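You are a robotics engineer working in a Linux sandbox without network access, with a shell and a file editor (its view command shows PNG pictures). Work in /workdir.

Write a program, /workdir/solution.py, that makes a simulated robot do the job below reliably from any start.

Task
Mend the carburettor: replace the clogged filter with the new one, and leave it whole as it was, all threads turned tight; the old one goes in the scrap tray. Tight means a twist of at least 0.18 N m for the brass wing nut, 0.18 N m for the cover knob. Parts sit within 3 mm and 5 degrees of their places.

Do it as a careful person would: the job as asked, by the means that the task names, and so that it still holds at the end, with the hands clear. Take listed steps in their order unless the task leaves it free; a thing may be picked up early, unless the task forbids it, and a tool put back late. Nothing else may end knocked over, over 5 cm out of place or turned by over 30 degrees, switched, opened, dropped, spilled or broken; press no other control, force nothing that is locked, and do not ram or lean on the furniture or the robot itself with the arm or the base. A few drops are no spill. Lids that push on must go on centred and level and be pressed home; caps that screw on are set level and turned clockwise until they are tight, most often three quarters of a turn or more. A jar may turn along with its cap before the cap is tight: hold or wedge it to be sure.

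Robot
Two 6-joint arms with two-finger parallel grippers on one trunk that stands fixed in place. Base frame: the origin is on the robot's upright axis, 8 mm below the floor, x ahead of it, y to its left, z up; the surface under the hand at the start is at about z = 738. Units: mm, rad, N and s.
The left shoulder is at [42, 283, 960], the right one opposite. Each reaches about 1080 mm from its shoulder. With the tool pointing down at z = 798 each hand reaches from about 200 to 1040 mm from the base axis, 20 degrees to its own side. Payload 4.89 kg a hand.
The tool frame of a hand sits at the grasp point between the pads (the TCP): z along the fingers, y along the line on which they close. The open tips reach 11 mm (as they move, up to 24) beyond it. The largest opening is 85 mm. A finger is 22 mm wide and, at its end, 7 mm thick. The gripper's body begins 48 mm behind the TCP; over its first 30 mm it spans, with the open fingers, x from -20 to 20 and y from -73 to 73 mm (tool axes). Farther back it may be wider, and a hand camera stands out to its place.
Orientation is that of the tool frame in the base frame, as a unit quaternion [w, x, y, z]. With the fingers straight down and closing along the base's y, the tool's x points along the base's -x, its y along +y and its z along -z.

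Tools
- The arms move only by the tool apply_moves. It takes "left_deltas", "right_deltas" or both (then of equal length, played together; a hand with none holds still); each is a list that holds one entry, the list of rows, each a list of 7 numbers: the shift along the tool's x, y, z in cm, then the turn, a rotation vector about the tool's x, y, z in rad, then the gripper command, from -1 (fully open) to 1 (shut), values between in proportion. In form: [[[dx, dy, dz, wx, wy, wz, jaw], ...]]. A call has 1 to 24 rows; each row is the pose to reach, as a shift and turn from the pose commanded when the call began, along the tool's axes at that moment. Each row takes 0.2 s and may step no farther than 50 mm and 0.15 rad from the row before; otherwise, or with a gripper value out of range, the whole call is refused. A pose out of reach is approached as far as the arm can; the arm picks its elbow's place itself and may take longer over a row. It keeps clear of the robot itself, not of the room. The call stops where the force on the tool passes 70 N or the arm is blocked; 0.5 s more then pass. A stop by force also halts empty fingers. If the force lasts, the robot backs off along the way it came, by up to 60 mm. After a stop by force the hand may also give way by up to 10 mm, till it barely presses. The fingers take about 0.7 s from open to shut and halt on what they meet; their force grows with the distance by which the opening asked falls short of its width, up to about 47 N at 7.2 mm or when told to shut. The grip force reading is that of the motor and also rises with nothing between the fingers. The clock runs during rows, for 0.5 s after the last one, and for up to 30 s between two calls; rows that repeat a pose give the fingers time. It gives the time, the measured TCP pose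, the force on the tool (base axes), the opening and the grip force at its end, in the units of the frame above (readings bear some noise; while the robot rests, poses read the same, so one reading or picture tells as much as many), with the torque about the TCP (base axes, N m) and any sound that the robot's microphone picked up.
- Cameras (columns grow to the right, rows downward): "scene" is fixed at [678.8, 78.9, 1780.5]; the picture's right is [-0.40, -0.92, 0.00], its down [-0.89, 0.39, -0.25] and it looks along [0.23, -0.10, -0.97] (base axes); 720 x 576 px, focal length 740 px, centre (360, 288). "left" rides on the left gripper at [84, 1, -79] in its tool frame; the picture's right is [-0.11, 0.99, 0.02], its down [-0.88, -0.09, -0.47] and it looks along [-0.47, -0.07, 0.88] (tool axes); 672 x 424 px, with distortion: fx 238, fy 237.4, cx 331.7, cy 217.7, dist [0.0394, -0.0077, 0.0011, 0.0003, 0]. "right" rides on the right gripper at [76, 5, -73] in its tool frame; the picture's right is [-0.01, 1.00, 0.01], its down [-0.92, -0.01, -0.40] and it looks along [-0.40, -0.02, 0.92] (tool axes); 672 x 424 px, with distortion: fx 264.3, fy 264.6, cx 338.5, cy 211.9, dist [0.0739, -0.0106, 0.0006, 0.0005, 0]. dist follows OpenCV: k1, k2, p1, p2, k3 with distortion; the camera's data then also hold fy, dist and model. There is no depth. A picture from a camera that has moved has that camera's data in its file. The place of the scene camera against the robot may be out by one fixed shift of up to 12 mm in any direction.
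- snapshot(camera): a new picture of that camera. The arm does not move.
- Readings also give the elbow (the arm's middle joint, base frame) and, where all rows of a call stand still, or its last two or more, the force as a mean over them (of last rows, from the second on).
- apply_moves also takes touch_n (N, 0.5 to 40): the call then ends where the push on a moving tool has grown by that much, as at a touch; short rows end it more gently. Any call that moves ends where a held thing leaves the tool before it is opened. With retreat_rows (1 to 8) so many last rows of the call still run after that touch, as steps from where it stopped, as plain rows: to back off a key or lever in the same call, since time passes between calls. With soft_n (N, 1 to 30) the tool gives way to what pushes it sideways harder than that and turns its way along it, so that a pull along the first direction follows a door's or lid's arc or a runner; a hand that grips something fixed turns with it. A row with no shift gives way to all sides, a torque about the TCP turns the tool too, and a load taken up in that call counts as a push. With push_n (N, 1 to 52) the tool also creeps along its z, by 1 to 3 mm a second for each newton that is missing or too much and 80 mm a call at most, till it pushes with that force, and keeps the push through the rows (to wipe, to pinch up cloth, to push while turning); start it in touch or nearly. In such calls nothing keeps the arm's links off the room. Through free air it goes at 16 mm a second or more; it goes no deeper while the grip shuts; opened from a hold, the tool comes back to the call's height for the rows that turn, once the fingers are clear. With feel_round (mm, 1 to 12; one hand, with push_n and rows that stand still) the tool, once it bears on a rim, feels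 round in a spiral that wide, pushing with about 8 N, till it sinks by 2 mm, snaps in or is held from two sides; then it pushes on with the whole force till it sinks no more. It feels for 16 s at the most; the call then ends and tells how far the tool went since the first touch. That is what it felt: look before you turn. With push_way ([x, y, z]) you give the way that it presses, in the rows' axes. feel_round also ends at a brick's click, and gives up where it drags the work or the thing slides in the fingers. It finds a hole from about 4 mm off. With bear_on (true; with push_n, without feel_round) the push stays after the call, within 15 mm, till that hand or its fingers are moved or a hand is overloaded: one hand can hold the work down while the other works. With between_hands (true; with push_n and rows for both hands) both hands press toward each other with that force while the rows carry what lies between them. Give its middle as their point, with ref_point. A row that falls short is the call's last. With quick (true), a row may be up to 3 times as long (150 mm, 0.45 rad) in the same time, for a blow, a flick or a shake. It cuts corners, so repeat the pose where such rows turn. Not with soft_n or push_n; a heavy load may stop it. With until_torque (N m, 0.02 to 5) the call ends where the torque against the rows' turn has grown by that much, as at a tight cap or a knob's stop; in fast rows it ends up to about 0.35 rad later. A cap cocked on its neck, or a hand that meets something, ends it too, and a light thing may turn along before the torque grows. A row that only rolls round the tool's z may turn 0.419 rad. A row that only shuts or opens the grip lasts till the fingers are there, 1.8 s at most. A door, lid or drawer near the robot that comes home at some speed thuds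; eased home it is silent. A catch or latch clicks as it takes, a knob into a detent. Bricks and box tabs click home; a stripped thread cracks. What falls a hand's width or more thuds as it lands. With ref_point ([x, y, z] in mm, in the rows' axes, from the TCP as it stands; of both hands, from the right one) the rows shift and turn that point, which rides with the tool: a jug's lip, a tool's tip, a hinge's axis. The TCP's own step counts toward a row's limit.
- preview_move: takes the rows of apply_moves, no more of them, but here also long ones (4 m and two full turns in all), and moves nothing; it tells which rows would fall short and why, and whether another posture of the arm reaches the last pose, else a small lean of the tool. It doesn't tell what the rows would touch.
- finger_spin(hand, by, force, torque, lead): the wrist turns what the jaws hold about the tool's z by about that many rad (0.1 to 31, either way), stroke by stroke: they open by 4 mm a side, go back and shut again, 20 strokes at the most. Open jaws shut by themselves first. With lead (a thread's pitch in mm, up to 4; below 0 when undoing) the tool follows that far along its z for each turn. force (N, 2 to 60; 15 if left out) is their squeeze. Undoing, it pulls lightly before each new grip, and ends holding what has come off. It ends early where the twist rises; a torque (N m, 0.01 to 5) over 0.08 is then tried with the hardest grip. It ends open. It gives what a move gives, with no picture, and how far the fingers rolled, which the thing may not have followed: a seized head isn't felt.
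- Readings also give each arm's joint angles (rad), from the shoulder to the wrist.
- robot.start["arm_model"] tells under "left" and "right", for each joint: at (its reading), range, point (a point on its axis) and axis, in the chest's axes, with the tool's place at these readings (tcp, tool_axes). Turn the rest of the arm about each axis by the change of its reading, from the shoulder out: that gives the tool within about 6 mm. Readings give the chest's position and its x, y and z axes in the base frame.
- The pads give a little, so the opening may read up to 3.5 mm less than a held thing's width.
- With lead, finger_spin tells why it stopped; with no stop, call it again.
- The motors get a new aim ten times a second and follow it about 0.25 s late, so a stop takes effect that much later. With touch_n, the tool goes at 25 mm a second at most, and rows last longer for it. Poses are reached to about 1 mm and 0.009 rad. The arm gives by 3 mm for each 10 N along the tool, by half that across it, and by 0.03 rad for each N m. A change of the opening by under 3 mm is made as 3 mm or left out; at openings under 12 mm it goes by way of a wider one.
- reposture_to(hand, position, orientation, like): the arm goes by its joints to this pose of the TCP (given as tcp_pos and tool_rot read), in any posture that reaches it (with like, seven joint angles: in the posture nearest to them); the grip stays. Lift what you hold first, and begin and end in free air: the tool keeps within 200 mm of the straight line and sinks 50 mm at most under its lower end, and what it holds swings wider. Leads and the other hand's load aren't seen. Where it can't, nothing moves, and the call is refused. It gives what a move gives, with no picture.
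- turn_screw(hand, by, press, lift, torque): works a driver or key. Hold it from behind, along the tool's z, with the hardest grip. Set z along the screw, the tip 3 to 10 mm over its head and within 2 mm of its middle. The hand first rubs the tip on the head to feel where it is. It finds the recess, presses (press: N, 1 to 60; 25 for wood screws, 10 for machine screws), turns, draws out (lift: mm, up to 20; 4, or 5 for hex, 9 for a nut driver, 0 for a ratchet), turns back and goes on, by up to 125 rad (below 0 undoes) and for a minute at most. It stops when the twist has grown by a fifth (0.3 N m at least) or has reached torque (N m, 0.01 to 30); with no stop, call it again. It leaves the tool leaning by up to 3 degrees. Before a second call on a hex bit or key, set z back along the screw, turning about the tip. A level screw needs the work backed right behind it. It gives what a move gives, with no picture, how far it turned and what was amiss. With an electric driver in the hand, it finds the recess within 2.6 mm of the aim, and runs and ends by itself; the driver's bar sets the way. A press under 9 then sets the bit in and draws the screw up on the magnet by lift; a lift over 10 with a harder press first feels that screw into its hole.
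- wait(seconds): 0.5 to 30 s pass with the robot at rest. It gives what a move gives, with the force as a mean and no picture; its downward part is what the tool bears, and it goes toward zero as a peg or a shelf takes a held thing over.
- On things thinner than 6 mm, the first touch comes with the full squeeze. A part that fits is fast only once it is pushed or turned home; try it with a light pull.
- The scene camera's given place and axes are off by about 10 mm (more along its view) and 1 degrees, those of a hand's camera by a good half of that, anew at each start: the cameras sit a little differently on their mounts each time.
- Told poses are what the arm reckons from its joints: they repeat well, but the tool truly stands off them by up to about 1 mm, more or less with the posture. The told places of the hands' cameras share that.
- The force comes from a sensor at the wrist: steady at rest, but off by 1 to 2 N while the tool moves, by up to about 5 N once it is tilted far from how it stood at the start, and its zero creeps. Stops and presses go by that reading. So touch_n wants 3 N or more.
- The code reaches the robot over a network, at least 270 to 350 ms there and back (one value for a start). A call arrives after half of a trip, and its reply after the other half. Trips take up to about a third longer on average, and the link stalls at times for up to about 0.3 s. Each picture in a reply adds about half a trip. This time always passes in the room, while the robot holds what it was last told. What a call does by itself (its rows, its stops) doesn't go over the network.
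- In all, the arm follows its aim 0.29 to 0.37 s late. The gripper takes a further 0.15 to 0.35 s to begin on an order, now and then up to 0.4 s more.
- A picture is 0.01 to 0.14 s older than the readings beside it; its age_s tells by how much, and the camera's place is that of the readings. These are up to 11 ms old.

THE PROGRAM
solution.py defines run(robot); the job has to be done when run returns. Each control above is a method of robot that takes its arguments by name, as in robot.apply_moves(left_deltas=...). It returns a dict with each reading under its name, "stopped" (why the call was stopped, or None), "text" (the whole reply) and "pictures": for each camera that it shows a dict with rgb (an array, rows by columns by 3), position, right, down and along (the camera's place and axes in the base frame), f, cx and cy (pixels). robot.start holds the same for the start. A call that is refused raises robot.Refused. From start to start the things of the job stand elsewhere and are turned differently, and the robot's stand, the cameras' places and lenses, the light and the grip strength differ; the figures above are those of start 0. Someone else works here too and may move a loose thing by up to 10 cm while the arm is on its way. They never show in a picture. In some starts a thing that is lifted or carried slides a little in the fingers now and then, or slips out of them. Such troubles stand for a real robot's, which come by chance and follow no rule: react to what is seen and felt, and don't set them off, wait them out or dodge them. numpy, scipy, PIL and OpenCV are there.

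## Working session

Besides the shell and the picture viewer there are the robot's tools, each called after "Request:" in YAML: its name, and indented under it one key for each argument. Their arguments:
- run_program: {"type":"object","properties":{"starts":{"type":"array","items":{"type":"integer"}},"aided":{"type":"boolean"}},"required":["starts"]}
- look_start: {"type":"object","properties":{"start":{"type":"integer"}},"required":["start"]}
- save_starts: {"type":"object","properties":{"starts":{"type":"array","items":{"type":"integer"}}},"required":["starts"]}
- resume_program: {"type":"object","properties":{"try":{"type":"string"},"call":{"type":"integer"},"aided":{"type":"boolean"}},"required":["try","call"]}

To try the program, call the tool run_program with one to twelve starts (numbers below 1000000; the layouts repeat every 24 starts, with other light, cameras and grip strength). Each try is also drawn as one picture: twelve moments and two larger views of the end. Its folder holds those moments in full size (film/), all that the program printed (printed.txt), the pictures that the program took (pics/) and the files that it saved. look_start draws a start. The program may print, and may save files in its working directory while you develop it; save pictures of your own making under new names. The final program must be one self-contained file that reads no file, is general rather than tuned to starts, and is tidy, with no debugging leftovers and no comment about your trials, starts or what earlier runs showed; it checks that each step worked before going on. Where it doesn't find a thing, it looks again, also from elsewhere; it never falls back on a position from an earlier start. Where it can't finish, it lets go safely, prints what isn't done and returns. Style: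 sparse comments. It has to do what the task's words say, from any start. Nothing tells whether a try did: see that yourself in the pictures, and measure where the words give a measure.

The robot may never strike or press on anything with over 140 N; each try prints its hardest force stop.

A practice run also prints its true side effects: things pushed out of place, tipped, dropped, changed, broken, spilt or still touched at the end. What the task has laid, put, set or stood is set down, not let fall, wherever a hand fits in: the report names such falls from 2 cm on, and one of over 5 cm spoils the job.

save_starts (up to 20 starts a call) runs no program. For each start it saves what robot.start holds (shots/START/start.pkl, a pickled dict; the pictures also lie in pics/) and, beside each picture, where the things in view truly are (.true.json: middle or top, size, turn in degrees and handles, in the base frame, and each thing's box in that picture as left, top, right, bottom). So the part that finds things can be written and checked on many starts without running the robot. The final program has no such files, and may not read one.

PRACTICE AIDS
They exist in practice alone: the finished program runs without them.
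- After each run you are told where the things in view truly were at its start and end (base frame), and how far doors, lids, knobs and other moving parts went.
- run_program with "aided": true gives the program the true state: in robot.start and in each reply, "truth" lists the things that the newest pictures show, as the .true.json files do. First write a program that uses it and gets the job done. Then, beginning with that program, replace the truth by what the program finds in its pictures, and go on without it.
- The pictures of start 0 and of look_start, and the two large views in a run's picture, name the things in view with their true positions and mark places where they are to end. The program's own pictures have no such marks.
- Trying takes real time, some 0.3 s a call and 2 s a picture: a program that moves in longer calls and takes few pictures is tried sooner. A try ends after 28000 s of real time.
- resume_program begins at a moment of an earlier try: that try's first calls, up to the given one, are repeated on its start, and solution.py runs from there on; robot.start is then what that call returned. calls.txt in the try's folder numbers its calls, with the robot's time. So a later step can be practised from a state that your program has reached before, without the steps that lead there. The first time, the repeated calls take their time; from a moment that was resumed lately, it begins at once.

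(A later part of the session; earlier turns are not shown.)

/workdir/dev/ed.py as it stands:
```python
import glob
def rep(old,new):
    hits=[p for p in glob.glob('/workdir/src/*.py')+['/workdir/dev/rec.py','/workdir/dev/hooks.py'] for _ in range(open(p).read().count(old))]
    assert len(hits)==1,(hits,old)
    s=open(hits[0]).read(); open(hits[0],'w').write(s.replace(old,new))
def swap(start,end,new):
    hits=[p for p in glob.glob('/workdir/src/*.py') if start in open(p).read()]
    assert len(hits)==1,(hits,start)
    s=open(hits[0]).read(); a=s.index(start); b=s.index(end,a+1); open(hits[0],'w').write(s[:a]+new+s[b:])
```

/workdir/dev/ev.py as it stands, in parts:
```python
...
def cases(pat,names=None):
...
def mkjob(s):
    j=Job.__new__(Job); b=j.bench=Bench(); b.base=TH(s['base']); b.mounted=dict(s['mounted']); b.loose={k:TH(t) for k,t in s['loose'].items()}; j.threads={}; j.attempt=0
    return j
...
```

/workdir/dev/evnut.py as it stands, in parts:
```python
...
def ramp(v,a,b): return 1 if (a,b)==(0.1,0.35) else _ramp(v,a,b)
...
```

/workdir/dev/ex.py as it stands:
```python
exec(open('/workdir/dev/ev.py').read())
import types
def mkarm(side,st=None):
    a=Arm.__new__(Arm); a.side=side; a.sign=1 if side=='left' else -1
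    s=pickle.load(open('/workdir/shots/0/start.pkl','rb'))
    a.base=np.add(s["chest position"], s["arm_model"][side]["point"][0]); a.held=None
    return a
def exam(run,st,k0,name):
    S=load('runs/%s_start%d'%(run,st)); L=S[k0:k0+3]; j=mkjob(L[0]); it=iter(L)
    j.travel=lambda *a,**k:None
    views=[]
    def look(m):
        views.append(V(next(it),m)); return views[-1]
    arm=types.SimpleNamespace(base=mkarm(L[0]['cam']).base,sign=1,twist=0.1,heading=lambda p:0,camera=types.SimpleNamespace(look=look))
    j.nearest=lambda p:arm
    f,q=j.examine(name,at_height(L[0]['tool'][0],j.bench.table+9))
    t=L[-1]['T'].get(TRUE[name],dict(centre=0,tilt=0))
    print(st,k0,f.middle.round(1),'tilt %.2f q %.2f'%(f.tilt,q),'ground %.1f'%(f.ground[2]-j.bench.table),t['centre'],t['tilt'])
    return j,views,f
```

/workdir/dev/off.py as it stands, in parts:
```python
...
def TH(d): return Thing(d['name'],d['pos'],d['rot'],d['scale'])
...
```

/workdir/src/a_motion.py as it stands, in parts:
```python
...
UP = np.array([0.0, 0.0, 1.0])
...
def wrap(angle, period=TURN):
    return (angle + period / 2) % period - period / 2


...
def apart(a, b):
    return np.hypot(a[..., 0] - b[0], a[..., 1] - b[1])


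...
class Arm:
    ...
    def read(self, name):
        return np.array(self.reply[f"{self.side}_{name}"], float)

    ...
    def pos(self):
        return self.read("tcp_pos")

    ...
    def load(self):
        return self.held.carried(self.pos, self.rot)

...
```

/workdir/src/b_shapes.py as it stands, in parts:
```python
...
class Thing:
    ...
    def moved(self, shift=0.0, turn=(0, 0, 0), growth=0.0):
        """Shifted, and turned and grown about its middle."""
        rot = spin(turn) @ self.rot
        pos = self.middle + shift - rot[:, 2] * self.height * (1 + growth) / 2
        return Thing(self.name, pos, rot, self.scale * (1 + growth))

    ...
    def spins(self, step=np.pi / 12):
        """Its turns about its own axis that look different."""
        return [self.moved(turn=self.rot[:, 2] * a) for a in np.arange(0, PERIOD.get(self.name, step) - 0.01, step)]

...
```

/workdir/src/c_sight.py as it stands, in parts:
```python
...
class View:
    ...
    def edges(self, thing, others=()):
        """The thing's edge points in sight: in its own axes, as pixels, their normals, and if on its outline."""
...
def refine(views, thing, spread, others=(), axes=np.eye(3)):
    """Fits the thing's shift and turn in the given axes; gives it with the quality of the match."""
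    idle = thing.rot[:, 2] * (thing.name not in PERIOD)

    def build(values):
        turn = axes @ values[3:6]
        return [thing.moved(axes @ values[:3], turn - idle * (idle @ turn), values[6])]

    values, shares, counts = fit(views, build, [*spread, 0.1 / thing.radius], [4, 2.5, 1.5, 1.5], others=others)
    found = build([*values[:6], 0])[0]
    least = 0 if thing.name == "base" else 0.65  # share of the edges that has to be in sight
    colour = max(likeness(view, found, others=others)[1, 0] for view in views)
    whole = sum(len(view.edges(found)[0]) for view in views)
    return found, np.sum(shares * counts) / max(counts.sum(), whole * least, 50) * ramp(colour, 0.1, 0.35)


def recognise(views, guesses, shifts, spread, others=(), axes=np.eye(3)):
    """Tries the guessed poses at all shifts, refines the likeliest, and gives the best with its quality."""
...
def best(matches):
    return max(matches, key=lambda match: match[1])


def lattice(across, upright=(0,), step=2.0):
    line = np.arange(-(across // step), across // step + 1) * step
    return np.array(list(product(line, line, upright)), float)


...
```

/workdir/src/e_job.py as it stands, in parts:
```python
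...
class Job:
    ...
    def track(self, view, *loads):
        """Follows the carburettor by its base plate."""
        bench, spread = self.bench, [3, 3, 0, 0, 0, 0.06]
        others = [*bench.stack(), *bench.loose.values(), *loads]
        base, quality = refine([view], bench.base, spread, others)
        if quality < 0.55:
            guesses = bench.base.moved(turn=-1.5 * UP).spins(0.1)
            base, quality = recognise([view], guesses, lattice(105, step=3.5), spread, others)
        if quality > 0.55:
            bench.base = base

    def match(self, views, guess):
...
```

```bash
cd /workdir && cat src/a_motion.py src/b_shapes.py
```

```text
"""Changes the carburettor's air filter: knob, cover, wing nut and end plate come off and go back on."""
from collections import namedtuple
from contextlib import contextmanager
from itertools import product

import cv2
import numpy as np
from scipy import ndimage
from scipy.spatial import cKDTree
from scipy.spatial.transform import Rotation

UP = np.array([0.0, 0.0, 1.0])
TURN = 2 * np.pi


class Trouble(Exception):
    """A step did not work out; it may be tried again."""


def spin(vector):
    return Rotation.from_rotvec(vector).as_matrix()


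def unit(v):
    return v / (np.linalg.norm(v, axis=-1, keepdims=True) + 1e-12)


def wrap(angle, period=TURN):
    return (angle + period / 2) % period - period / 2


def ramp(value, low, high):
    return np.clip((value - low) / (high - low), 0, 1).astype(np.float32)


def apart(a, b):
    return np.hypot(a[..., 0] - b[0], a[..., 1] - b[1])


def at_height(point, z):
    return np.array([point[0], point[1], z], float)


# Arms

def tool_frame(yaw, lean=0.0):
    """Fingers down, closing line level; lean swings the fingers toward the camera's side."""
    return spin(UP * yaw) @ np.diag([-1.0, 1.0, -1.0]) @ spin([0.0, lean, 0.0])


def tip_length(gap):
    return np.sqrt(57.5 ** 2 - (gap / 2 - 5.5) ** 2) - 33.2


def finger_sections(gap, side, margin=0.0):
    """Points on a finger's cross-sections from its tip to its root, in tool axes."""
    tip = tip_length(gap)
    levels = [(tip + margin, 11, 8), (tip - 38, 11, 24), (tip - 42, 19, 34), (-70, 20, 45 - gap / 6)]
    return np.array([[(x * (half + margin), side * (gap / 2 + y), z) for x in np.linspace(-1, 1, 7)
                      for y in (-margin, thick + margin)] for z, half, thick in levels])


def hand_points(gap):
    """Points on the fingers, the gripper's body and the camera, in tool axes."""
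    fingers = [np.linspace(a, b, count).reshape(-1, 3) for side in (-1, 1)
               for a, b, count in zip(finger_sections(gap, side), finger_sections(gap, side)[1:], (16, 2, 4))]
    palm = product((-20, 0, 20), (-20, 0, 20), [-48])
    body = product((-58, -30, 0, 35), (-38, 0, 38), (-88, -125))
    camera = product((60, 85, 105), (-18, 0, 18), (-72, -105))
    return np.vstack([*fingers, [*palm, *body, *camera]])


class Arm:
    """One arm, with the pose that it was last told."""

    LINKS, OFFSET, WRIST, TOOL = 817.0, 134.0, 100.0, 242.0

    def __init__(self, robot, side):
        self.robot, self.side, self.reply = robot, side, robot.start
        self.sign = 1 if side == "left" else -1
        self.base = np.add(robot.start["chest position"], robot.start["arm_model"][side]["point"][0])
        self.opening = min(self.gap, 85.0)
        self.home = np.array([450.0, self.sign * 410, 1040])
        self.camera = Camera(robot, side, self)
        self.held = self.dropped = self.width = None
        self.resync()

    def read(self, name):
        return np.array(self.reply[f"{self.side}_{name}"], float)

    @property
    def pos(self):
        return self.read("tcp_pos")

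    @property
    def rot(self):
        return Rotation.from_quat(np.roll(self.read("tool_rot"), -1)).as_matrix()

    @property
    def gap(self):
        return float(self.read("finger_gap"))

    @property
    def twist(self):
        return self.sign * self.read("joint angles")[6]

    @property
    def yaw(self):
        rough = self.twist - self.sign * self.read("joint angles")[0]
        return rough + wrap(np.arctan2(-self.aim_rot[0, 1], self.aim_rot[1, 1]) - rough)

    @property
    def lean(self):
        return np.arctan2(self.aim_rot[2, 0], -self.aim_rot[2, 2])

    @property
    def load(self):
        return self.held.carried(self.pos, self.rot)

    @property
    def squeeze(self):
        """The opening to ask for: narrow parts get the hardest grip."""
        return self.width - 5.5 if self.width > 20 else 0.0

    def resync(self):
        self.aim, self.aim_rot = self.pos, self.rot

    def heading(self, point):
        """Yaw of the tool over a point when the wrist is not twisted."""
        way = point[:2] - self.base[:2]
        return np.arctan2(way[1], way[0]) + self.sign * np.arcsin(min(1, self.OFFSET / np.hypot(*way)))

    def wrist(self, pos, rot):
        """For a pose of the tool: the wrist's two bends and the forearm's end."""
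        last = pos - self.TOOL * rot[:, 2]
        normal = spin(UP * self.heading(last))[:, 1]
        first = last - self.WRIST * unit(np.cross(rot[:, 2], normal))
        return last, first, first + self.sign * self.OFFSET * normal

    def bulk(self, pos, rot):
        """Middles and radii of balls round the gripper's body, the wrist and the forearm."""
        last, first, end = self.wrist(pos, rot)
        gripper = [pos - back * rot[:, 2] for back in (100, 135, 170, 205)]
        return np.array([*gripper, last, first, end, end + 90 * unit(self.base - end)]), [48] * 4 + [62, 62, 84, 66]

    def posture(self, pos, yaw, lean):
        """How far the arm is from full stretch at this pose, and the twist of its wrist."""
        rot = tool_frame(yaw, lean)
        last, first, end = self.wrist(pos, rot)
        x, y, _ = (first - last) @ rot
        rough = yaw - self.heading(last)
        return self.LINKS - np.linalg.norm(end - self.base), rough + wrap(np.arctan2(y, x) - rough)

    def reaches(self, pos, yaw, lean):
        slack, twist = self.posture(pos, yaw, lean)
        return (12 if abs(lean) > 0.1 else 0) < slack < 550 and abs(twist) < 2.9

    def reachable(self, pos, yaw, lean):
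        """The position, drawn toward the shoulder as far as needed."""
        pos = np.array(pos, float)
        while self.posture(pos, yaw, lean)[0] < 1:
            pos[:2] -= unit(pos[:2] - self.base[:2]) / 2
        return pos

    def play(self, poses, **options):
        """Runs (position, rotation, opening) rows in one call; true if it was stopped."""
        rows, last = [], np.zeros(3)
        for pos, rot, opening in poses:
            turn = Rotation.from_matrix(self.aim_rot.T @ rot).as_rotvec()
            last = min(turn, turn - TURN * unit(turn), key=lambda t: np.linalg.norm(t - last))
            shift = self.aim_rot.T @ (pos - self.aim) / 10
            rows.append([*map(float, shift), *map(float, last), float(np.clip(1 - opening / 42.5, -1, 1))])
        self.reply = self.robot.apply_moves(**{f"{self.side}_deltas": [rows]}, **options)
        begin = self.aim
        self.aim, self.aim_rot, self.opening = poses[-1]
        stopped = self.reply["stopped"] or ""
        miss = max(np.linalg.norm(self.pos - self.aim), 40 * np.linalg.norm(self.rot - self.aim_rot))
        if "row's line" in stopped:
            self.reply = self.robot.wait(seconds=0.5)  # The hand overshoots a stop and comes back.
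            way = unit(self.aim - begin)
            self.aim = begin + way * (way @ (self.pos - begin))
        elif stopped or "push_n" in options or miss > 2.5:
            self.resync()
        if self.held and (self.gap < self.opening + 1.2 or "left the tool" in stopped):
            self.dropped, self.held = self.load, None
            raise Trouble(f"the {self.dropped.name} slipped out of the fingers")
        if stopped and not options:
            raise Trouble(f"the {self.side} hand was {stopped}")
        if miss > 5 and "out of reach" in self.reply["text"]:
            raise Trouble(f"the {self.side} hand fell short")
        return bool(stopped)

    def move(self, pos=None, yaw=None, lean=None, opening=None, step=40.0, rest=0, **options):
        """Goes along a straight line; true if it was stopped on the way."""
        begin = np.array([*self.aim, self.yaw, self.lean])
        end = begin.copy()
        for part, value in ((slice(0, 3), pos), (3, yaw), (4, lean)):
            if value is not None:
                end[part] = value
        end[:3] = self.reachable(end[:3], *end[3:])
        opening = self.opening if opening is None else opening
        way, skew = end - begin, Rotation.from_matrix(tool_frame(*begin[3:]).T @ self.aim_rot).as_rotvec()
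        count = int(np.ceil(max(1, np.linalg.norm(way[:3]) / step, np.linalg.norm([*way[3:], *skew]) / 0.12)))
        poses = []
        for share in np.minimum(np.arange(1, count + rest + 1) / count, 1):
            row = begin + way * share
            poses.append((row[:3], tool_frame(*row[3:]) @ spin(skew * (1 - share)), opening))
        return any(self.play(poses[k:k + 24], **options) for k in range(0, len(poses), 24))

    def roll(self, angle, sink=0.0, opening=None, step=0.4, **options):
        """Turns clockwise about the tool's axis, after setting the opening if one is given."""
        poses = [] if opening is None else [(self.aim, self.aim_rot, opening)]
        opening = self.opening if opening is None else opening
        count = int(max(1, np.ceil(abs(angle) / step)))
        for share in np.arange(1, count + 1) / count:
            poses.append((self.aim + self.aim_rot[:, 2] * sink * share,
                          self.aim_rot @ spin(UP * angle * share), opening))
        return any(self.play(poses[k:k + 24], **options) for k in range(0, len(poses), 24))

    def press(self, force, **options):
        self.move(rest=5, push_n=force, push_way=(-self.aim_rot[2]).tolist(), **options)

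    def go_home(self):
        self.move(self.home, self.heading(self.home) + np.clip(self.twist, -2.7, 2.7), 0)

    def grip(self, opening):
        self.play([(self.aim, self.aim_rot, min(opening, 85))])
        return self.gap


# Shapes, in mm at the carburettor's nominal size

class Solid:
    """A profile of (radius, height) corners swept round the z axis along an outline."""

    def __init__(self, profile, bore=0.0, outline=np.ones_like, count=72, rot=np.eye(3), shift=(0, 0, 0), creases=True):
        self.profile, self.bore, self.outline = np.array(profile, float), bore, outline
        self.rot, self.shift = rot, np.array(shift, float)
        corners = np.array([(bore, profile[0][1]), *profile, (bore, profile[-1][1])], float)
        pitch = max(1.2, TURN * self.profile[:, 0].max() / count)
        loop = np.vstack([np.linspace(a, b, int(np.hypot(*(b - a)) / pitch) + 1, endpoint=False)
                          for a, b in zip(corners, np.roll(corners, -1, 0))])
        angle = np.arange(count) * TURN / count
        radius = np.maximum(loop[:, :1], 0.01) * outline(angle)
        mesh = np.dstack([radius * np.cos(angle), radius * np.sin(angle), loop[:, 1:] + 0 * angle]) @ rot.T + shift
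        ring, rib = np.roll(mesh, -1, 1) - mesh, np.roll(mesh, -1, 0) - mesh
        face = unit(np.cross(ring + np.roll(ring, -1, 0), rib))
        real = np.concatenate([radius, radius]) > 0.1
        self.points = np.concatenate([mesh + ring / 2, mesh + rib / 2])[real]
        self.ways = unit(np.concatenate([ring, rib])[real])
        self.faces = np.stack([np.concatenate([face, face])[real],
                               np.concatenate([np.roll(face, 1, 0), np.roll(face, 1, 1)])[real]])
        convex = np.sum(np.cross(*self.faces) * self.ways, -1) * np.repeat([1, -1], radius.size)[real.ravel()] > 0
        self.sharp = creases & convex & (np.sum(self.faces[0] * self.faces[1], -1) < 0.5)

    def contains(self, points):
        x, y, z = np.moveaxis((points - self.shift) @ self.rot, -1, 0)
        radii, heights = self.profile.T
        inside = (z > heights[0] + 0.2) & (z < heights[-1] - 0.2)
        x, y, z = x[inside], y[inside], z[inside]
        radius = np.hypot(x, y) / self.outline(np.arctan2(y, x))
        inside[inside] = (radius > self.bore * 1.04) & (radius < np.interp(z, heights, radii) - 0.3)
        return inside

    def front(self, eye):
        """Points on the faces that are turned toward the eye."""
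        return self.points[np.sum(self.faces * unit(eye - self.points), -1).min(0) > 0.55]

    def edges(self, eye):
        """Points, directions and outward ways of the edges that face the eye, and which lie on the outline."""
        front = np.sum(self.faces * (eye - self.points), -1) > 0
        limb = front[0] != front[1]
        seen = limb | (self.sharp & front[0])
        return self.points[seen], self.ways[seen], self.faces.sum(0)[seen], limb[seen]


def oblong(aspect, power):
    return lambda a: (np.abs(np.cos(a)) ** power + np.abs(np.sin(a) / aspect) ** power) ** (-1 / power)


ELEMENT = Solid([(29.75, 0), (29.75, 4), (29, 6), (29, 46), (29.75, 48), (29.75, 52)], bore=18.6)
SHOULDER = [(33.5 + 5.95 * np.cos(a), 55.05 + 11.1 * np.sin(a)) for a in np.linspace(0, np.pi / 2, 5)]
SCREWS = [Solid([(4, 12.4), (4, 14.4)], count=16, shift=(x, y, 0), creases=False)
          for x in (-68.2, 68.2) for y in (-52.7, 52.7)]
WINGS = [Solid([(8.1, -1.7), (8.1, 1.7)], outline=oblong(0.673, 2), count=32, creases=False,
               rot=spin([0, -0.654 * side, 0]) @ spin([np.pi / 2, 0, 0]), shift=(10.8 * side, 0, 9))
         for side in (-1, 1)]
SHAPES = {
    "base": [Solid([(77.0, 2.55), (77.2, 12.4)], outline=oblong(0.798, 60), count=160, creases=False), *SCREWS],
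    "body": [Solid([(30, 13), (42, 44), (42, 52)], creases=False),
             Solid([(4.0, 52), (4.0, 122), (3.1, 123), (3.1, 146)], count=16)],
    "old filter": [ELEMENT],
    "new filter": [ELEMENT],
    "plate": [Solid([(29.65, 0), (30, 5.2), (28.8, 6.4), (16, 8.3)], bore=4.3)],
    "nut": [Solid([(8.15, 0), (7.25, 9.3)], bore=4.3, count=40), *WINGS],
    "cover": [Solid([(39.4, 0), *SHOULDER, (23.9, 66.65), (23.9, 81.1), (21.4, 83.1)], bore=3.4)],
    "knob": [Solid([(17.3, 8.2), (17.3, 17.5), (15.8, 18.6)], outline=lambda a: 1 - 0.084 * (1 - np.cos(6 * a)),
                   count=96, creases=False),
             Solid([(8.8, 0), (8.8, 8.2)], bore=3.3, count=32)],
}
PERIOD = {"base": np.pi, "nut": np.pi, "knob": np.pi / 3}


class Thing:
    """A shape at a place; pos is the middle of its foot."""

    def __init__(self, name, pos, rot=np.eye(3), scale=1.0):
        self.name, self.pos, self.rot, self.scale = name, np.array(pos, float), rot, scale
        self.solids = SHAPES[name]
        self.radius = self.solids[0].profile[:, 0].max() * scale
        self.height = self.solids[0].profile[-1, 1] * scale
        self.top = self.pos + rot[:, 2] * self.height
        self.middle = (self.pos + self.top) / 2
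        self.yaw = np.arctan2(rot[1, 0], rot[0, 0])
        self.tilt = np.arccos(np.clip(rot[2, 2], -1, 1))

    def moved(self, shift=0.0, turn=(0, 0, 0), growth=0.0):
        """Shifted, and turned and grown about its middle."""
        rot = spin(turn) @ self.rot
        pos = self.middle + shift - rot[:, 2] * self.height * (1 + growth) / 2
        return Thing(self.name, pos, rot, self.scale * (1 + growth))

    def carried(self, pos, rot):
        """From the axes of a tool at this pose into the base frame."""
        return Thing(self.name, pos + rot @ self.pos, rot @ self.rot, self.scale)

    def gripped(self, pos, rot):
        """From the base frame into the axes of a tool at this pose."""
        return self.carried(-rot.T @ pos, rot.T)

    def spins(self, step=np.pi / 12):
        """Its turns about its own axis that look different."""
        return [self.moved(turn=self.rot[:, 2] * a) for a in np.arange(0, PERIOD.get(self.name, step) - 0.01, step)]

    def levelled(self):
        """Set exactly upright or upside down, if it nearly is."""
        axis = self.rot[:, 2]
        return self.moved(turn=np.cross(axis, UP) * axis[2]) if np.sin(self.tilt) < 0.085 else self

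    def outward(self, points):
        return (np.asarray(points) * self.scale) @ self.rot.T + self.pos

    def inward(self, points):
        return (points - self.pos) @ self.rot / self.scale

    @property
    def cloud(self):
        return self.outward(np.vstack([solid.points for solid in self.solids]))

    @property
    def ground(self):
        """The point under its middle, level with its lowest point."""
        return at_height(self.middle, self.cloud[:, 2].min())
```

```bash
cd /workdir && cat src/d_bench.py; ls dev; ls runs | tail -12
```

```text
# The bench

STUD, CROWN = 146.0, 153.6
SEAT = {"old filter": 51.85, "new filter": 51.85, "plate": 103.6, "nut": 111.8, "cover": 51.85, "knob": 135.0}
TALL = ("old filter", "new filter", "cover")
TWISTS = np.linspace(-2.7, 2.7, 13)
LEANS = np.array([-0.65, -0.5, -0.35, -0.2, 0, 0.2, 0.35, 0.45, 0.55, 0.65, 0.75, 0.85, 0.95, 1.1])

# Height and width where the pads go, least height of the fingertips, most tilt, and the axis to close along.
Hold = namedtuple("Hold", "height width floor tilt axis", defaults=[4, None])
HOLDS = {
    "old filter": [Hold(40, 60, 28), Hold(26, 52, 0, axis=2)],
    "new filter": [Hold(40, 60, 28), Hold(26, 52, 0, axis=2)],
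    "plate": [Hold(3, 60, 1.5)],
    "nut": [Hold(6, 16.4, 3, axis=1), Hold(12.5, 35, 1, axis=0)],
    "cover": [Hold(76, 47.6, 67.7, tilt=2.2), Hold(30, 79, 2)],
    "knob": [Hold(12.5, 33, 3.5)],
}
Grasp = namedtuple("Grasp", "cost pos yaw lean width")


def gape(width):
    return np.clip(width + 18, 44, 85)


def righted(thing, yaw, lean):
    """The lean at which a part that is held at this yaw and lean would stand upright."""
    along, across, _ = thing.rot[:, 2] @ tool_frame(yaw)
    if thing.tilt < 0.06 or abs(across) > 0.9:
        return lean
    return 0.2 + wrap(lean + np.arctan2(along, thing.rot[2, 2]) - 0.2)


def grasp_point(thing, hold, yaw, lean, ground):
    """The TCP that sets the pads on the hold: by their middle, or near the ground by their lowest corner."""
    def corner(angle):
        return tool_frame(yaw, angle) @ [-11 * np.sign(angle), 0, 9]

    height = hold.height * thing.scale
    if thing.tilt < 0.4 or thing.name in TALL:
        height = max(height, hold.floor * thing.scale - corner(min(righted(thing, yaw, lean), LEANS[-1]))[2])
    pad = thing.pos + thing.rot[:, 2] * height
    lowest = ground + (1.2 if thing.tilt < 0.4 else -0.2)
    pad += corner(lean) * max(lowest - pad[2] - corner(lean)[2], 0) / corner(lean)[2]
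    return pad - tool_frame(yaw, lean)[:, 2] * (tip_length(hold.width * thing.scale) - 9)


class Bench:
    """Where everything is, and where a hand fits."""

    def __init__(self):
        self.base = Thing("base", AHEAD)
        self.mounted = dict.fromkeys(("old filter", "plate", "nut", "cover", "knob"), 0.0)  # height over its seat
        self.loose = {}
        self.tried = []  # grasps since the last one that held
        self.room = self.tray = np.zeros(GRID.shape[:2])  # distance of each cell from the border

    @property
    def scale(self):
        return self.base.scale

    @property
    def table(self):
        return self.base.pos[2]

    @property
    def body(self):
        return Thing("body", self.base.pos, scale=self.scale)

    def level(self, height):
        return self.base.pos + UP * height * self.scale

    def seated(self, name):
        return Thing(name, self.level(SEAT[name]) + UP * self.mounted.get(name, 0), scale=self.scale)

    def where(self, name):
        return self.loose.get(name) or self.seated(name)

    def forget(self, name):
        self.mounted.pop(name, None)
        self.loose.pop(name, None)

    def note(self, thing):
        self.forget(thing.name)
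        if apart(thing.pos, self.base.pos) < (16 if thing.name in TALL else 5) and thing.tilt < 0.3:
            self.mounted[thing.name] = max(thing.pos[2] - self.level(SEAT[thing.name])[2], -1)
        else:
            self.loose[thing.name] = thing.levelled()

    def stack(self, without=None):
        return [self.body, *(self.seated(name) for name in self.mounted if name != without)]

    def obstacles(self, without=None, point=np.zeros(3)):
        """What a hand has to keep clear of; at a point on the stud, that is not the carburettor."""
        rim = GRID[(self.tray > 0) & (self.tray < 7)] + UP * (self.table + 28)
        things = [thing for thing in (self.base, *self.stack(), *self.loose.values()) if thing.name != without
                  and max(apart(point, self.base.pos), apart(thing.pos, self.base.pos)) > 16]
        return cKDTree(np.vstack([rim, *(thing.cloud for thing in things)]))

    def map_room(self, views):
        bare = ndimage.binary_closing(plan_view(views, "wood", self.table) > 0.4, iterations=2)
        self.room = ndimage.distance_transform_edt(bare) * CELL

    def green(self, views):
        return np.minimum(*(plan_view(views, "tray", self.table + z) for z in (0, 28)))

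    def map_tray(self, views):
        green = self.green(views)
        labels = ndimage.label(ndimage.binary_opening(green > 0.45))[0]
        sizes = np.bincount(labels[green > 0.6], minlength=2)[1:]
        if sizes.max() * CELL ** 2 < 3000:
            raise Trouble("the scrap tray is not in sight")
        hull = cv2.convexHull(np.argwhere(labels.T == sizes.argmax() + 1).astype(np.int32))
        self.tray = ndimage.distance_transform_edt(cv2.fillConvexPoly(np.zeros_like(labels), hull, 1)) * CELL

    def tray_moved(self, view):
        green = (self.green([view]) > 0.6) & (apart(GRID, view.eye) < 250)
        inside = ndimage.binary_dilation(self.tray > 0, iterations=4)
        return np.sum(green & inside) < 100 or np.sum(green & ~inside) > 80

    def tray_place(self, arm):
        good = self.tray > min(45, self.tray.max() - 3)
        cost = 2 * np.maximum(apart(GRID, arm.base) - 985, 0) - ndimage.gaussian_filter(self.tray, 5)
        return at_height(GRID[good][cost[good].argmin()], self.table + 4)

    def parking(self, arms, space=90):
        """A bare place near the carburettor that both arms reach, with this much space round it if it can be had."""
        stretch = np.max([apart(GRID, arm.base) for arm in arms], 0)
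        free = np.min([apart(GRID, self.base.pos) - 85,
                       *(apart(GRID, thing.middle) - thing.radius for thing in self.loose.values())], 0)
        cost = apart(GRID, self.base.pos) + np.maximum(stretch, 870) - np.minimum(self.room, 130)
        cost -= 4 * np.minimum(free, space) + 20 * np.min([self.room - 75, free - 90, 915 - stretch], 0, initial=0)
        return at_height(GRID.reshape(-1, 3)[cost.argmin()], self.table)

    def fits(self, arm, obstacles, pos, yaw, lean, opening):
        """Whether hand and forearm can stand at this pose."""
        if not arm.reaches(pos, yaw, lean):
            return False
        rot, shape = tool_frame(yaw, lean), hand_points(opening)
        balls, radii = arm.bulk(pos, rot)
        if np.any(np.minimum(obstacles.query(balls)[0], balls[:, 2] - self.table) < radii):
            return False
        hand = pos + 1.5 * UP + shape @ rot.T
        clear = obstacles.query(hand, distance_upper_bound=20)[0] > np.interp(shape[:, 2], (-70, 10), (16, 2.5))
        return clear.all() and hand[:, 2].min() > self.table

    def way_out(self, arm, thing, goal):
        """How shut fingertips rake a part into the open: from where, to where, yaw and lean."""
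        obstacles, top = self.obstacles(thing.name), at_height(thing.middle, thing.cloud[:, 2].max())

        def cost(way):
            free = obstacles.query(thing.middle + np.outer((0.2, 0.5, 1), way))[0]
            bare = self.room.flat[apart(GRID, top + way).argmin()]
            return apart(top + way, goal) / 4 - np.minimum([*free, bare], 70).sum()

        ways = sorted((spin(UP * angle) @ [60, 0, 0] for angle in np.arange(0, TURN, 0.4)), key=cost)
        for behind, way, lean, twist in product((1, 0.6, 0), ways[:4], (0, 0.5, 0.9), sorted(TWISTS, key=abs)):
            yaw = arm.heading(top) + twist
            pos = top - tool_frame(yaw, lean) @ [-11 * np.sign(lean), 0, tip_length(0)]
            path = np.linspace(pos - unit(way) * behind * (thing.radius + 18), pos + way, 3)
            if all(self.fits(arm, obstacles, place, yaw, lean, 0) for place in path + 2 * UP):
                return path[0], path[-1], yaw, lean
        return None

    def steadying(self, arm):
        """How shut fingers get onto the base plate from the side: a place to start from, the place, yaw and lean."""
        obstacles = self.obstacles("base")
        corners = self.base.outward([(x * i, y * j, 12.4) for x, y in ((66, 38), (54, 51))
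                                     for i, j in product((-1, 1), repeat=2)])
        corners = sorted(corners, key=lambda point: apart(point, arm.base))[:4]
        for lean, twist, point in product((0.95, 0.75), (2.7, 2.3, -2.7, 1.9, -2.3), corners):
            yaw = arm.heading(point) + arm.sign * twist
            rot = tool_frame(yaw, lean)
            pos = point - rot @ [-11, 0, tip_length(0)]
            way = np.linspace(pos - 150 * rot[:, 2] + 40 * UP, pos + 10 * UP, 6)
            inward = unit(rot[:2, 2]) @ unit(self.base.pos[:2] - point[:2]) > 0.7
            if inward and all(self.fits(arm, obstacles, place, yaw, lean, 0) for place in way):
                return way[0], pos, yaw, lean
        return None

    def delivery(self, arm, obstacles, held, goal, twist, lean, width):
        """The tool's position and yaw that stand the held part on the goal, if there are any."""
        foot = held.carried(0, tool_frame(0, lean)).ground
        foot[2] = np.clip(np.min(hand_points(width) @ tool_frame(0, lean)[2]), foot[2] - 10, foot[2])
        for turn in sorted([twist, *TWISTS], key=lambda t: abs(t - twist)):
            yaw = arm.heading(goal) + turn
            pos = goal - spin(UP * yaw) @ foot
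            over = pos + UP * max(0, self.table + 40 - goal[2])
            if arm.reaches(over, yaw, lean) and self.fits(arm, obstacles, pos, yaw, lean, gape(width)):
                return pos, yaw
        return None

    def grasps(self, arm, thing, by_stud):
        tall, upright, ground = thing.name in TALL, thing.tilt < 0.4, thing.ground
        heading = arm.heading(ground)
        for rank, hold in enumerate(HOLDS[thing.name][:1 if upright and (tall or by_stud) else None]):
            line = np.cross(UP, thing.rot[:, 2]) if hold.axis is None else thing.rot[:, hold.axis]
            if thing.tilt > hold.tilt or abs(line[2]) > 0.6:
                continue
            across = wrap(np.arctan2(-line[0], line[1]) - heading + np.array([0, np.pi]))
            for twist, lean in product(TWISTS if np.linalg.norm(line) < 0.39 else across, LEANS):
                yaw = heading + twist
                if upright:
                    askew = abs(thing.rot[:, 2] @ tool_frame(yaw)[:, 1])
                    cost = 3 * (abs(lean - 0.35 * tall) + rank) + 0.1 * abs(twist - 2.7 * arm.sign * tall) + 15 * askew
                else:
                    end = righted(thing, yaw, lean)
                    left = thing.tilt if hold.axis == 2 else abs(end - np.clip(end, LEANS[0], LEANS[-1]))
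                    cost = 10 * left + abs(lean + 0.2) + rank
                pos = grasp_point(thing, hold, yaw, lean, ground[2])
                cost += 20 * sum(apart(pos, tried.pos) < 20 and abs(wrap(yaw - tried.yaw)) < 0.3
                                 for tried in self.tried)
                yield Grasp(cost, pos, yaw, lean, hold.width * self.scale)

    def grasp(self, arm, thing, goal=None):
        """The handiest way for the arm to take the part and bring it to the goal, if there is one."""
        here = self.obstacles(thing.name, thing.pos)
        there = None if goal is None else self.obstacles(thing.name, goal)
        by_stud = thing.name in self.mounted or goal is not None
        for grasp in sorted(self.grasps(arm, thing, by_stud), key=lambda g: g.cost):
            _, pos, yaw, lean, width = grasp
            # The stud has to pass the palm, and the flat parts need level fingertips.
            if by_stud and (abs(lean) < 0.3 if thing.name in TALL else lean):
                continue
            if all(self.fits(arm, here, pos + z * UP, yaw, lean, gap) for z, gap in ((0, gape(width)), (3, width))):
                held = thing.gripped(pos, tool_frame(yaw, lean))
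                if goal is None or self.delivery(arm, there, held, goal, 2.7 * arm.sign, lean, width):
                    return grasp
        return None
base.py
build.sh
cal0.py
caly.pkl
col.py
col2.py
col3.py
col4.py
data.py
drops.py
drops2.py
ed.py
ev.py
evcal.py
evex.py
evins.py
evloc.py
evnut.py
evplan.py
evsurvey.py
ex.py
exp1.py
exp2.py
hooks.py
job.py
mont.py
motion.py
nodrop.py
nutg.py
off.py
pcal.py
pstress.py
rec.py
res.py
shapes.py
sight.py
slides.py
story.py
sum.py
threads.py
top.py
truth.py
tune.py
tw.py
045_start5063
045_start5108
045_start5147
045_start5154
046_start5081
046_start5098
046_start5122
046_start5130
046_start5132
046_start5150
046_start5153
046_start5154
```

```bash
cd /workdir && cat dev/ev.py; cat dev/rec.py; cat dev/hooks.py; cat dev/evnut.py; cat /tmp/r1.txt | tail -20
```

```text
exec(open('/workdir/dev/off.py').read())
import sys,collections
def cases(pat,names=None):
    for d in [x[:-10] for x in sorted(glob.glob('runs/%s_*/shots.pkl'%pat))]:
        S=load(d)
        for k,s in enumerate(S):
            if not s.get('stack') or not s.get('truth'): continue
            top=s['stack'][-1]
            if top.startswith('inspect'): kind,name='held',s['held']['name']
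            elif top.startswith('locate'):
                name=top[top.index(' ')+1:-1]; kind='mounted' if name in s['mounted'] else 'loose'
            else: continue
            if names and name not in names: continue
            tt=[x for x in s['truth'] if x['name']==TRUE[name] and 'tilt' in x]
            if not tt or tt[0]['tilt']>3: continue
            s['id']='%s:%d'%(d.split('/')[1].replace('_start','/'),k)
            yield s,kind,name,tru(s,name)
class FakeCam:
    def __init__(s,v): s.v=v
    def look(s,*a): return s.v
def mkjob(s):
    j=Job.__new__(Job); b=j.bench=Bench(); b.base=TH(s['base']); b.mounted=dict(s['mounted']); b.loose={k:TH(t) for k,t in s['loose'].items()}; j.threads={}; j.attempt=0
    return j
def one(s,kind,name,t,v,rng):
    j=mkjob(s); b=j.bench
    if kind=='held':
        h=TH(s['held']); h=h.moved(UP*(t.pos[2]-h.pos[2]+rng.uniform(-0.7,3)))
        yaw=np.arctan2(-s['tool'][1][0,1],s['tool'][1][1,1])
        return recognise([v],[h],lattice(0,np.arange(-12,2)),[1,0.3,3,0.01,0.03,0.2],[b.body],tool_frame(yaw))
    g=b.where(name)
    if apart(g.pos,t.pos)>14: return None,0
    if name not in SHORTEST_THREAD and kind=='mounted': b.mounted[name]=0
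    if kind=='mounted': j.track(v)
    return j.match([v],b.where(name))
def evaluate(C,verbose=0):
    R=collections.defaultdict(list); rng=np.random.default_rng(0); out=[]
    for s,kind,name,t in C:
        v=V(s); f,q=one(s,kind,name,t,v,rng)
        if f is None: continue
        yaw=np.arctan2(-s['tool'][1][0,1],s['tool'][1][1,1]); e=(f.middle-t.middle)@(tool_frame(yaw)*[1,1,-1])
        R[name,kind].append([*e,f.tilt,q]); out.append((s,kind,name,t,f,q,e))
    for k in sorted(R):
        a=np.array(R[k]); print('%-11s %-8s n%3d'%(*k,len(a)),'mean',a[:,:3].mean(0).round(1),'sd',a[:,:3].std(0).round(2),'max',np.abs(a[:,:3]).max(0).round(1),'tilt %.3f'%a[:,3].max(),'q',np.percentile(a[:,4],[0,5,50]).round(2))
    return out
def show(out,key,n=12,z=1.4,half=130):
    o=sorted(out,key=key)[:n]
    sheet([draw(V(s),[f],z=z,half=half,others=[mkjob(s).bench.body]) for s,kind,name,t,f,q,e in o],4,labels=['%s q%.2f %s'%(s['id'],q,e.round(1)) for s,kind,name,t,f,q,e in o])
import pickle, time
np.set_printoptions(suppress=True, precision=2, linewidth=200)
LOG = open('log.txt', 'w')
def log(*a): print(*a, file=LOG, flush=True)
class Rec:
    """Development wrapper: logs calls and stores what each picture was taken with."""
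    def __init__(s, robot):
        s.r = robot; s.start = robot.start; s.Refused = robot.Refused
        s.h = 'left'; s.last = robot.start; s.shots = []; s.tag = ''; s.n = 0; s.T = {}; s.shown = {}; s.news = []
        s.note(robot.start)
        for c in robot.start.get('pictures', {}): s.store(c, robot.start)
    def note(s, r):
        for t in r.get('truth', []):
            k = t['name'] + ('/top' if 'top' in t else ''); o = s.shown.get(k); s.T[k] = t
            if all(x in t for x in ('centre', 'yaw', 'tilt', 'foot_top_z')) and (o is None or np.abs(np.subtract(o['centre'], t['centre'])).max() > 0.5 or abs(o['tilt'] - t['tilt']) > 0.5 or abs(o['yaw'] - t['yaw']) > 1.5):
                s.shown[k] = t; s.news.append('      T %s %s yaw %d tilt %d %s' % (k, [int(v) for v in t['centre']], t['yaw'], t['tilt'], [int(v) for v in t['foot_top_z']]))
    def flush(s):
        for n in s.news: log(n)
        s.news = []
    def store(s, c, r):
        p = dict(r['pictures'][c]); p['png'] = cv2.imencode('.png', p.pop('rgb'))[1]
        s.shots.append(dict(n=s.n, cam=c, tag=s.tag, pic=p, truth=r.get('truth'), T=dict(s.T),
                            state={k: v for k, v in s.last.items() if k not in ('pictures', 'text', 'truth')}))
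    def snapshot(s, camera):
        r = s.r.snapshot(camera=camera); s.n += 1; s.note(r); s.store(camera, r)
        log('   #%d snap %s %s (shot %d)' % (s.n, camera, s.tag, len(s.shots) - 1)); s.flush()
        return r
    def __getattr__(s, name):
        f = getattr(s.r, name)
        def call(**kw):
            r = f(**kw); s.n += 1; s.last = r; s.note(r)
            h = s.h = 'left' if 'left_deltas' in kw else 'right' if 'right_deltas' in kw else s.h
            rows = kw.get(h + '_deltas', [[[0] * 7]])[0]
            extra = [x[:150] for x in r['text'].split('\n') if not x.startswith(('left_', 'right_', 'chest', 'clock', 'left joints', 'right joints'))]
            if 'clock' in r:
                log('   #%d t%.0f %s %s n%d' % (s.n, r['clock'], h[0], '' if name == 'apply_moves' else name, len(rows)), np.array(rows[-1]) * [10, 10, 10, 1, 1, 1, 1], {k: v for k, v in kw.items() if 'deltas' not in k} or '',
                  'p', r[h + '_tcp_pos'], 'q6', r[h + '_joint angles'][6], 'F', r.get(h + '_mean force', r[h + '_wrist_force']), 'M', r[h + '_moment'], 'g', r[h + '_finger_gap'], r[h + '_grasp_force'], extra or ''); s.flush()
            return r
        return call
    def save(s): pickle.dump(s.shots, open('shots.pkl', 'wb'))

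import traceback
def brief(x):
    if isinstance(x, Thing): return '<%s %s tilt %.2f yaw %.2f>' % (x.name, x.pos.round(1), x.tilt, x.yaw)
    if isinstance(x, Arm): return x.side
    if isinstance(x, View): return 'v%d' % getattr(x, 'shot', -1)
    if isinstance(x, (tuple, list)): return '(' + ' '.join(brief(y) for y in x[:8]) + ')'
    if isinstance(x, (float, np.floating)): return '%.2f' % x
    return str(x).replace('\n', ' ')
STACK = []
def hook(owner, name, enter=False, args=True):
    f = owner[name] if isinstance(owner, dict) else getattr(owner, name)
    def g(*a, **k):
        text = name + (brief(a[1:]) if args else '')
        if enter: log('>' * (len(STACK) + 1), text)
        STACK.append(text)
        try: r = f(*a, **k)
        except Exception as e:
            if not hasattr(e, 'told'): e.told = 1; log('TROUBLE', type(e).__name__, e, 'in', STACK)
            raise
        finally: STACK.pop()
        if r is not None: log('=', text, brief(r))
        return r
    g.__name__ = name
    owner.__setitem__(name, g) if isinstance(owner, dict) else setattr(owner, name, g)
for n in 'turn_cover make_room fetch get_bearings take_off scrap put_back search examine pick park put_on unscrew screw_on tighten free_hands calibrate survey approach inspect'.split(): hook(Job, n, True)
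for n in 'feel lower glimpses match locate track'.split(): hook(Job, n)
for n in 'tray_moved tray_place parking steadying'.split(): hook(Bench, n)
_refine, _fit, _look = refine, fit, Camera.look
def refine(*a, **k):
    r = _refine(*a, **k)
    if not STACK[-1].startswith('match'): log('  refine', brief(r))
    return r
def fit(*a, **k):
    r = _fit(*a, **k)
    if len(a[0]) > 4: log('  fit', brief(r[0]), brief(r[1].mean(0)), brief(r[1].mean(1)))
    return r
def look(s, margin=1.5, picture=None):
    s.robot.tag = ' '.join(STACK[-2:])
    v = _look(s, margin, picture)
    if picture is None:
        th = lambda t: t and dict(name=t.name, pos=t.pos, rot=t.rot, scale=t.scale); b = JOB.bench; v.shot = len(s.robot.shots) - 1
        s.robot.shots[-1].update(fix=s.fix.copy(), wood=s.wood, tool=s.arm and v.tool, held=s.arm and s.arm.held and th(s.arm.load), mounted=dict(b.mounted), base=th(b.base), loose={k: th(t) for k, t in b.loose.items()}, stack=list(STACK))
    return v
Camera.look = look
def run(robot):
    global JOB
    rec = Rec(robot); JOB = Job(rec)
    try: JOB.work()
    except Exception: print(traceback.format_exc()[-900:]); log(traceback.format_exc())
    finally:
        log('END cpu', time.process_time()); rec.snapshot(camera='scene'); rec.save()
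hook(globals(), 'label_bearing', args=False)
exec(open('/workdir/dev/ex.py').read())
_ramp=ramp
def ramp(v,a,b): return 1 if (a,b)==(0.1,0.35) else _ramp(v,a,b)
P=[];N=[]
def col(v,t,oth,th):
    Solid.front=lambda self,eye:self.points[np.sum(self.faces*unit(eye-self.points),-1).min(0)>th]
    r=likeness(v,t,others=oth)[1,0]
    Solid.front=lambda self,eye:self.points[np.sum(self.faces*unit(eye-self.points),-1).min(0)>0.55]
    return r
seen=collections.Counter()
for s,kind,name,t in cases(sys.argv[1],['nut','plate']):
    seen[s['dir'],kind,name]+=1
    if seen[s['dir'],kind,name]>(3 if name=='nut' else 2) or (name=='plate' and kind!='mounted'): continue
    v=V(s); j=mkjob(s); b=j.bench
    if name=='nut':
        f,q=refine([v],t,[1,1,1,0.01,0.01,0.2],[b.body]); P.append((s['id'],q,col(v,f,[b.body],0.55),col(v,f,[b.body],0.2)))
    else:
        b.mounted.pop('nut',None); f,q=j.match([v],b.seated('nut')); N.append((s['id'],q,col(v,f,[b.body],0.55),col(v,f,[b.body],0.2)))
for L in P,N: print(len(L)); print(np.percentile([x[1:] for x in L],[0,1,5,50,95,100],axis=0).T)
print([(x[0],np.round(x[1:],2).tolist()) for x in sorted(P,key=lambda x:x[2])[:5]])
256
[[0.33 0.52 0.59 0.79 0.88 0.9 ]
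 [0.31 0.5  0.67 0.93 1.   1.  ]
 [0.28 0.38 0.68 0.87 0.98 1.  ]]
74
[[0.21 0.22 0.24 0.34 0.4  0.43]
 [0.   0.   0.   0.   0.   0.  ]
 [0.   0.   0.   0.   0.   0.  ]]
[('032/209:34', [0.71, 0.31, 0.28]), ('032/209:35', [0.73, 0.39, 0.33]), ('034/239:37', [0.81, 0.48, 0.52]), ('034/233:34', [0.78, 0.52, 0.4]), ('034/233:35', [0.76, 0.52, 0.43])]
```

```bash
cd /workdir && python - <<'E'
exec(open('dev/ed.py').read())
rep('''    whole = sum(len(view.edges(found)[0]) for view in views)
    return found, np.sum(shares * counts) / max(counts.sum(), whole * least, 50) * ramp(colour, 0.1, 0.35)
''','''    glare = 0.6 * (thing.name == "nut" and len(views) == 1)  # In any one view, glare may wash out the brass.
    whole = sum(len(view.edges(found)[0]) for view in views)
    return found, np.sum(shares * counts) / max(counts.sum(), whole * least, 50) * ramp(colour, 0.1 - glare, 0.35)
''')
E
cat dev/off.py
cat > /tmp/t1.py <<'E'
exec(open('/workdir/dev/ex.py').read())
import time
S=load('runs/046_start5150')
for k in range(98,108):
    s=S[k]; print(k,s['cam'],s['tag'],TH(s['base']).pos.round(1),round(TH(s['base']).yaw,2),[ (n,t['centre'],t['yaw']) for n,t in s['T'].items() if 'carb' in n])
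E
python /tmp/t1.py
```

```text
import sys; sys.path.insert(0,'/workdir/dev')
from data import *
import time
for f in ('a_motion','b_shapes','c_sight','d_bench','e_job'): exec(open(f'/workdir/src/{f}.py').read())
np.set_printoptions(suppress=True,precision=2,linewidth=200)
TRUE = {"old filter": "clogged filter", "new filter": "new filter", "plate": "filter end plate", "nut": "brass wing nut", "cover": "air filter cover", "knob": "cover knob","base": "mower carburettor", "tray": "scrap tray"}
SEAT = {"old filter": 51.85, "new filter": 51.85, "plate": 103.6, "nut": 111.8, "cover": 51.85, "knob": 135.0}
def toolof(st,h): return np.array(st[h+'_tcp_pos']),Rotation.from_quat(np.roll(st[h+'_tool_rot'],-1)).as_matrix()
def startview(pic,st,h):
    v=View(pic)
    if h!='scene': v.mask_fingers(*toolof(st,h),st[h+'_finger_gap'],6)
    p=v.project(lattice(200,[730],10)[None]*[1,2,1]+[850,0,0]); v.wood=np.median(sample(v.shades,p)[sample(v.clear,p)>0],0)
    return v
def V(s,margin=1.5):
    v=View(s['pic'],s['fix'],s['wood']); s['tool'] and v.mask_fingers(*s['tool'],s['state'][s['cam']+'_finger_gap'],margin); return v
def TH(d): return Thing(d['name'],d['pos'],d['rot'],d['scale'])
def tru(s,name):
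    t=[x for x in s['truth'] if x['name']==TRUE[name] and 'centre' in x]
    t=t[0] if t else s['T'].get(TRUE[name])
    return t and Thing(name,at_height(t['centre'],t['foot_top_z'][0]),spin(UP*np.radians(t['yaw'])),s['base']['scale'])
def load2(d):
    S=load(d); runs=sorted(glob.glob('runs/02[01]_*'))
    if d not in runs: return S
    W={s['cam']:startview(s['pic'],s['state'],s['cam']).wood for s in S[:3]}
    Y=pickle.load(open('/workdir/dev/caly.pkl','rb'))[1][2*runs.index(d):][:2]
    cams=[[s['cam'] for s in S if s['tag']==t][0] for t in ('cal','cal2')]
    for s in S:
        s['wood']=W[s['cam']]
        if 'fix' in s:
            y,foot,st=Y[cams.index(s['cam'])]; s['fix']=y[:9]; s['dz']=foot[2]-s['base']['pos'][2]; s['s0']=s['base']['scale']
            s['base']=dict(s['base'],pos=at_height(s['base']['pos'],foot[2]),scale=st)
    return S
def draw(v,things,z=3,half=100,others=()):
    c=v.project(things[0].middle).round().astype(int); o=c-half
    im=cv2.warpAffine(v.rgb,np.array([[z,0,-o[0]*z],[0,z,-o[1]*z]],float),(int(2*half*z),)*2,flags=cv2.INTER_CUBIC).clip(0,255).astype('u1')
    for t in things:
        for p in v.edges(t,[*things,*others])[1]: cv2.circle(im,tuple(((p-o)*z*16).astype(int).tolist()),12,(0,255,255),-1,cv2.LINE_AA,4)
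    return im
98 left approach(left knob) locate(left knob) [862.4 186.  723.2] 2.01 [('mower carburettor', [864.0, 186.0, 797.0], -65.0)]
99 left screw_on(knob) locate(left knob) [862.8 185.9 723.2] 2.01 [('mower carburettor', [864.0, 186.0, 797.0], -65.0)]
100 left screw_on(knob) locate(left knob) [862.8 185.9 723.2] 2.01 [('mower carburettor', [864.0, 186.0, 797.0], -65.0)]
101 left screw_on(knob) locate(left knob) [862.7 185.9 723.2] 2.01 [('mower carburettor', [864.0, 186.0, 797.0], -65.0)]
102 left tighten(left knob) locate(left knob) [862.7 185.9 723.2] 2.01 [('mower carburettor', [864.0, 186.0, 797.0], -65.0)]
103 left put_back(knob) locate(left knob) [862.8 186.  723.2] 2.01 [('mower carburettor', [869.0, 185.0, 797.0], -68.0)]
104 left search(knob) examine(knob [877.15 204.82 865.72]) [877.2 204.8 723.2] -2.76 [('mower carburettor', [869.0, 185.0, 797.0], -68.0)]
105 left search(knob) examine(knob [877.15 204.82 865.72]) [877.2 204.8 723.2] -2.76 [('mower carburettor', [869.0, 185.0, 797.0], -68.0)]
106 left search(knob) examine(knob [877.15 204.82 865.72]) [877.2 204.8 723.2] -2.76 [('mower carburettor', [869.0, 185.0, 797.0], -68.0)]
107 left search(knob) survey(0) [876.9 204.8 723.2] -2.76 [('mower carburettor', [869.0, 185.0, 797.0], -68.0)]
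```

```bash
cd /workdir && python - <<'E'
exec(open('dev/ed.py').read())
rep('''        if quality < 0.55:
            guesses = bench.base.moved(turn=-1.5 * UP).spins(0.1)
            base, quality = recognise([view], guesses, lattice(105, step=3.5), spread, others)
        if quality > 0.55:
            bench.base = base
''','''        for reach, swing, step in ((16, 0.25, 2), (105, 1.57, 3)):
            if quality < 0.65:
                guesses = [bench.base.moved(turn=UP * angle) for angle in np.arange(-swing, swing, step / 40)]
                match = recognise([view], guesses, lattice(reach, step=step), spread, others)
                base, quality = best([(base, quality), match])
        if quality > (0.55 if apart(base.pos, bench.base.pos) < 10 else 0.65):
            bench.base = base
''')
E
cat > /tmp/t2.py <<'E'
exec(open('/workdir/dev/ex.py').read())
import time
S=load('runs/046_start5150')
s=S[103]; j=mkjob(s); t0=time.time(); j.track(V(s)); print(j.bench.base.pos,j.bench.base.yaw,time.time()-t0)
rng=np.random.default_rng(1)
C=[c for c in cases('046') if c[1]!='loose']
print(len(C)); R=[]
for i in rng.permutation(len(C))[:90]:
    s,kind,name,t=C[i]; j=mkjob(s); v=V(s); loads=[TH(s['held'])] if kind=='held' else []
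    j.track(v,*loads); b0=j.bench.base
    mode=i%3
    d,a=[(8,0.15),(20,0.4),(70,1.2)][mode]
    sh=np.array([*rng.uniform(-d,d,2),0]); j.bench.base=b1=b0.moved(sh,UP*rng.uniform(-a,a))
    t0=time.time(); j.track(v,*loads); b=j.bench.base
    e=apart(b.pos,b0.pos); ea=abs(wrap(b.yaw-b0.yaw,np.pi))
    R.append((mode,e<1.5 and ea<0.03,b is b1,time.time()-t0))
    if not R[-1][1]: print(s['id'],kind,name,mode,sh.round(0),'err %.1f %.2f'%(e,ea),'kept' if b is b1 else 'WRONG')
R=np.array(R)
for m in range(3): print(m,R[R[:,0]==m].mean(0),(R[:,0]==m).sum())
E
python /tmp/t2.py
```

```text
[868.76 184.86 723.16] 1.952215912724701 0.4199657440185547
374
046/5132:41 mounted plate 2 [-61. -63.   0.] err 87.4 0.69 kept
046/5081:24 mounted knob 1 [-14.  19.   0.] err 24.2 0.40 kept
046/5122:36 mounted cover 2 [ 34. -52.   0.] err 62.6 0.74 kept
046/5130:23 mounted knob 2 [-42. -36.   0.] err 55.6 0.01 kept
046/5081:28 mounted knob 2 [ 68. -13.   0.] err 69.5 0.48 kept
046/5150:80 mounted nut 2 [44. -5.  0.] err 44.2 0.54 kept
046/5081:73 mounted nut 1 [ 6. -9.  0.] err 10.6 0.17 kept
046/5132:72 mounted nut 2 [-40. -25.   0.] err 46.8 0.10 kept
046/5081:74 mounted nut 2 [-46.  16.   0.] err 48.8 1.11 kept
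046/5122:47 mounted plate 2 [-57. -41.   0.] err 70.1 1.18 kept
046/5098:85 mounted cover 2 [32. 52.  0.] err 60.5 1.08 kept
046/5098:64 mounted plate 2 [-47.  31.   0.] err 56.4 0.25 kept
046/5154:27 mounted knob 2 [-67. -30.   0.] err 73.4 0.67 kept
046/5098:92 mounted knob 1 [4. 9. 0.] err 10.1 0.30 kept
0 [0.   1.   0.   0.33] 30
1 [1.   0.89 0.11 1.96] 27
2 [2.   0.67 0.33 4.05] 33
```

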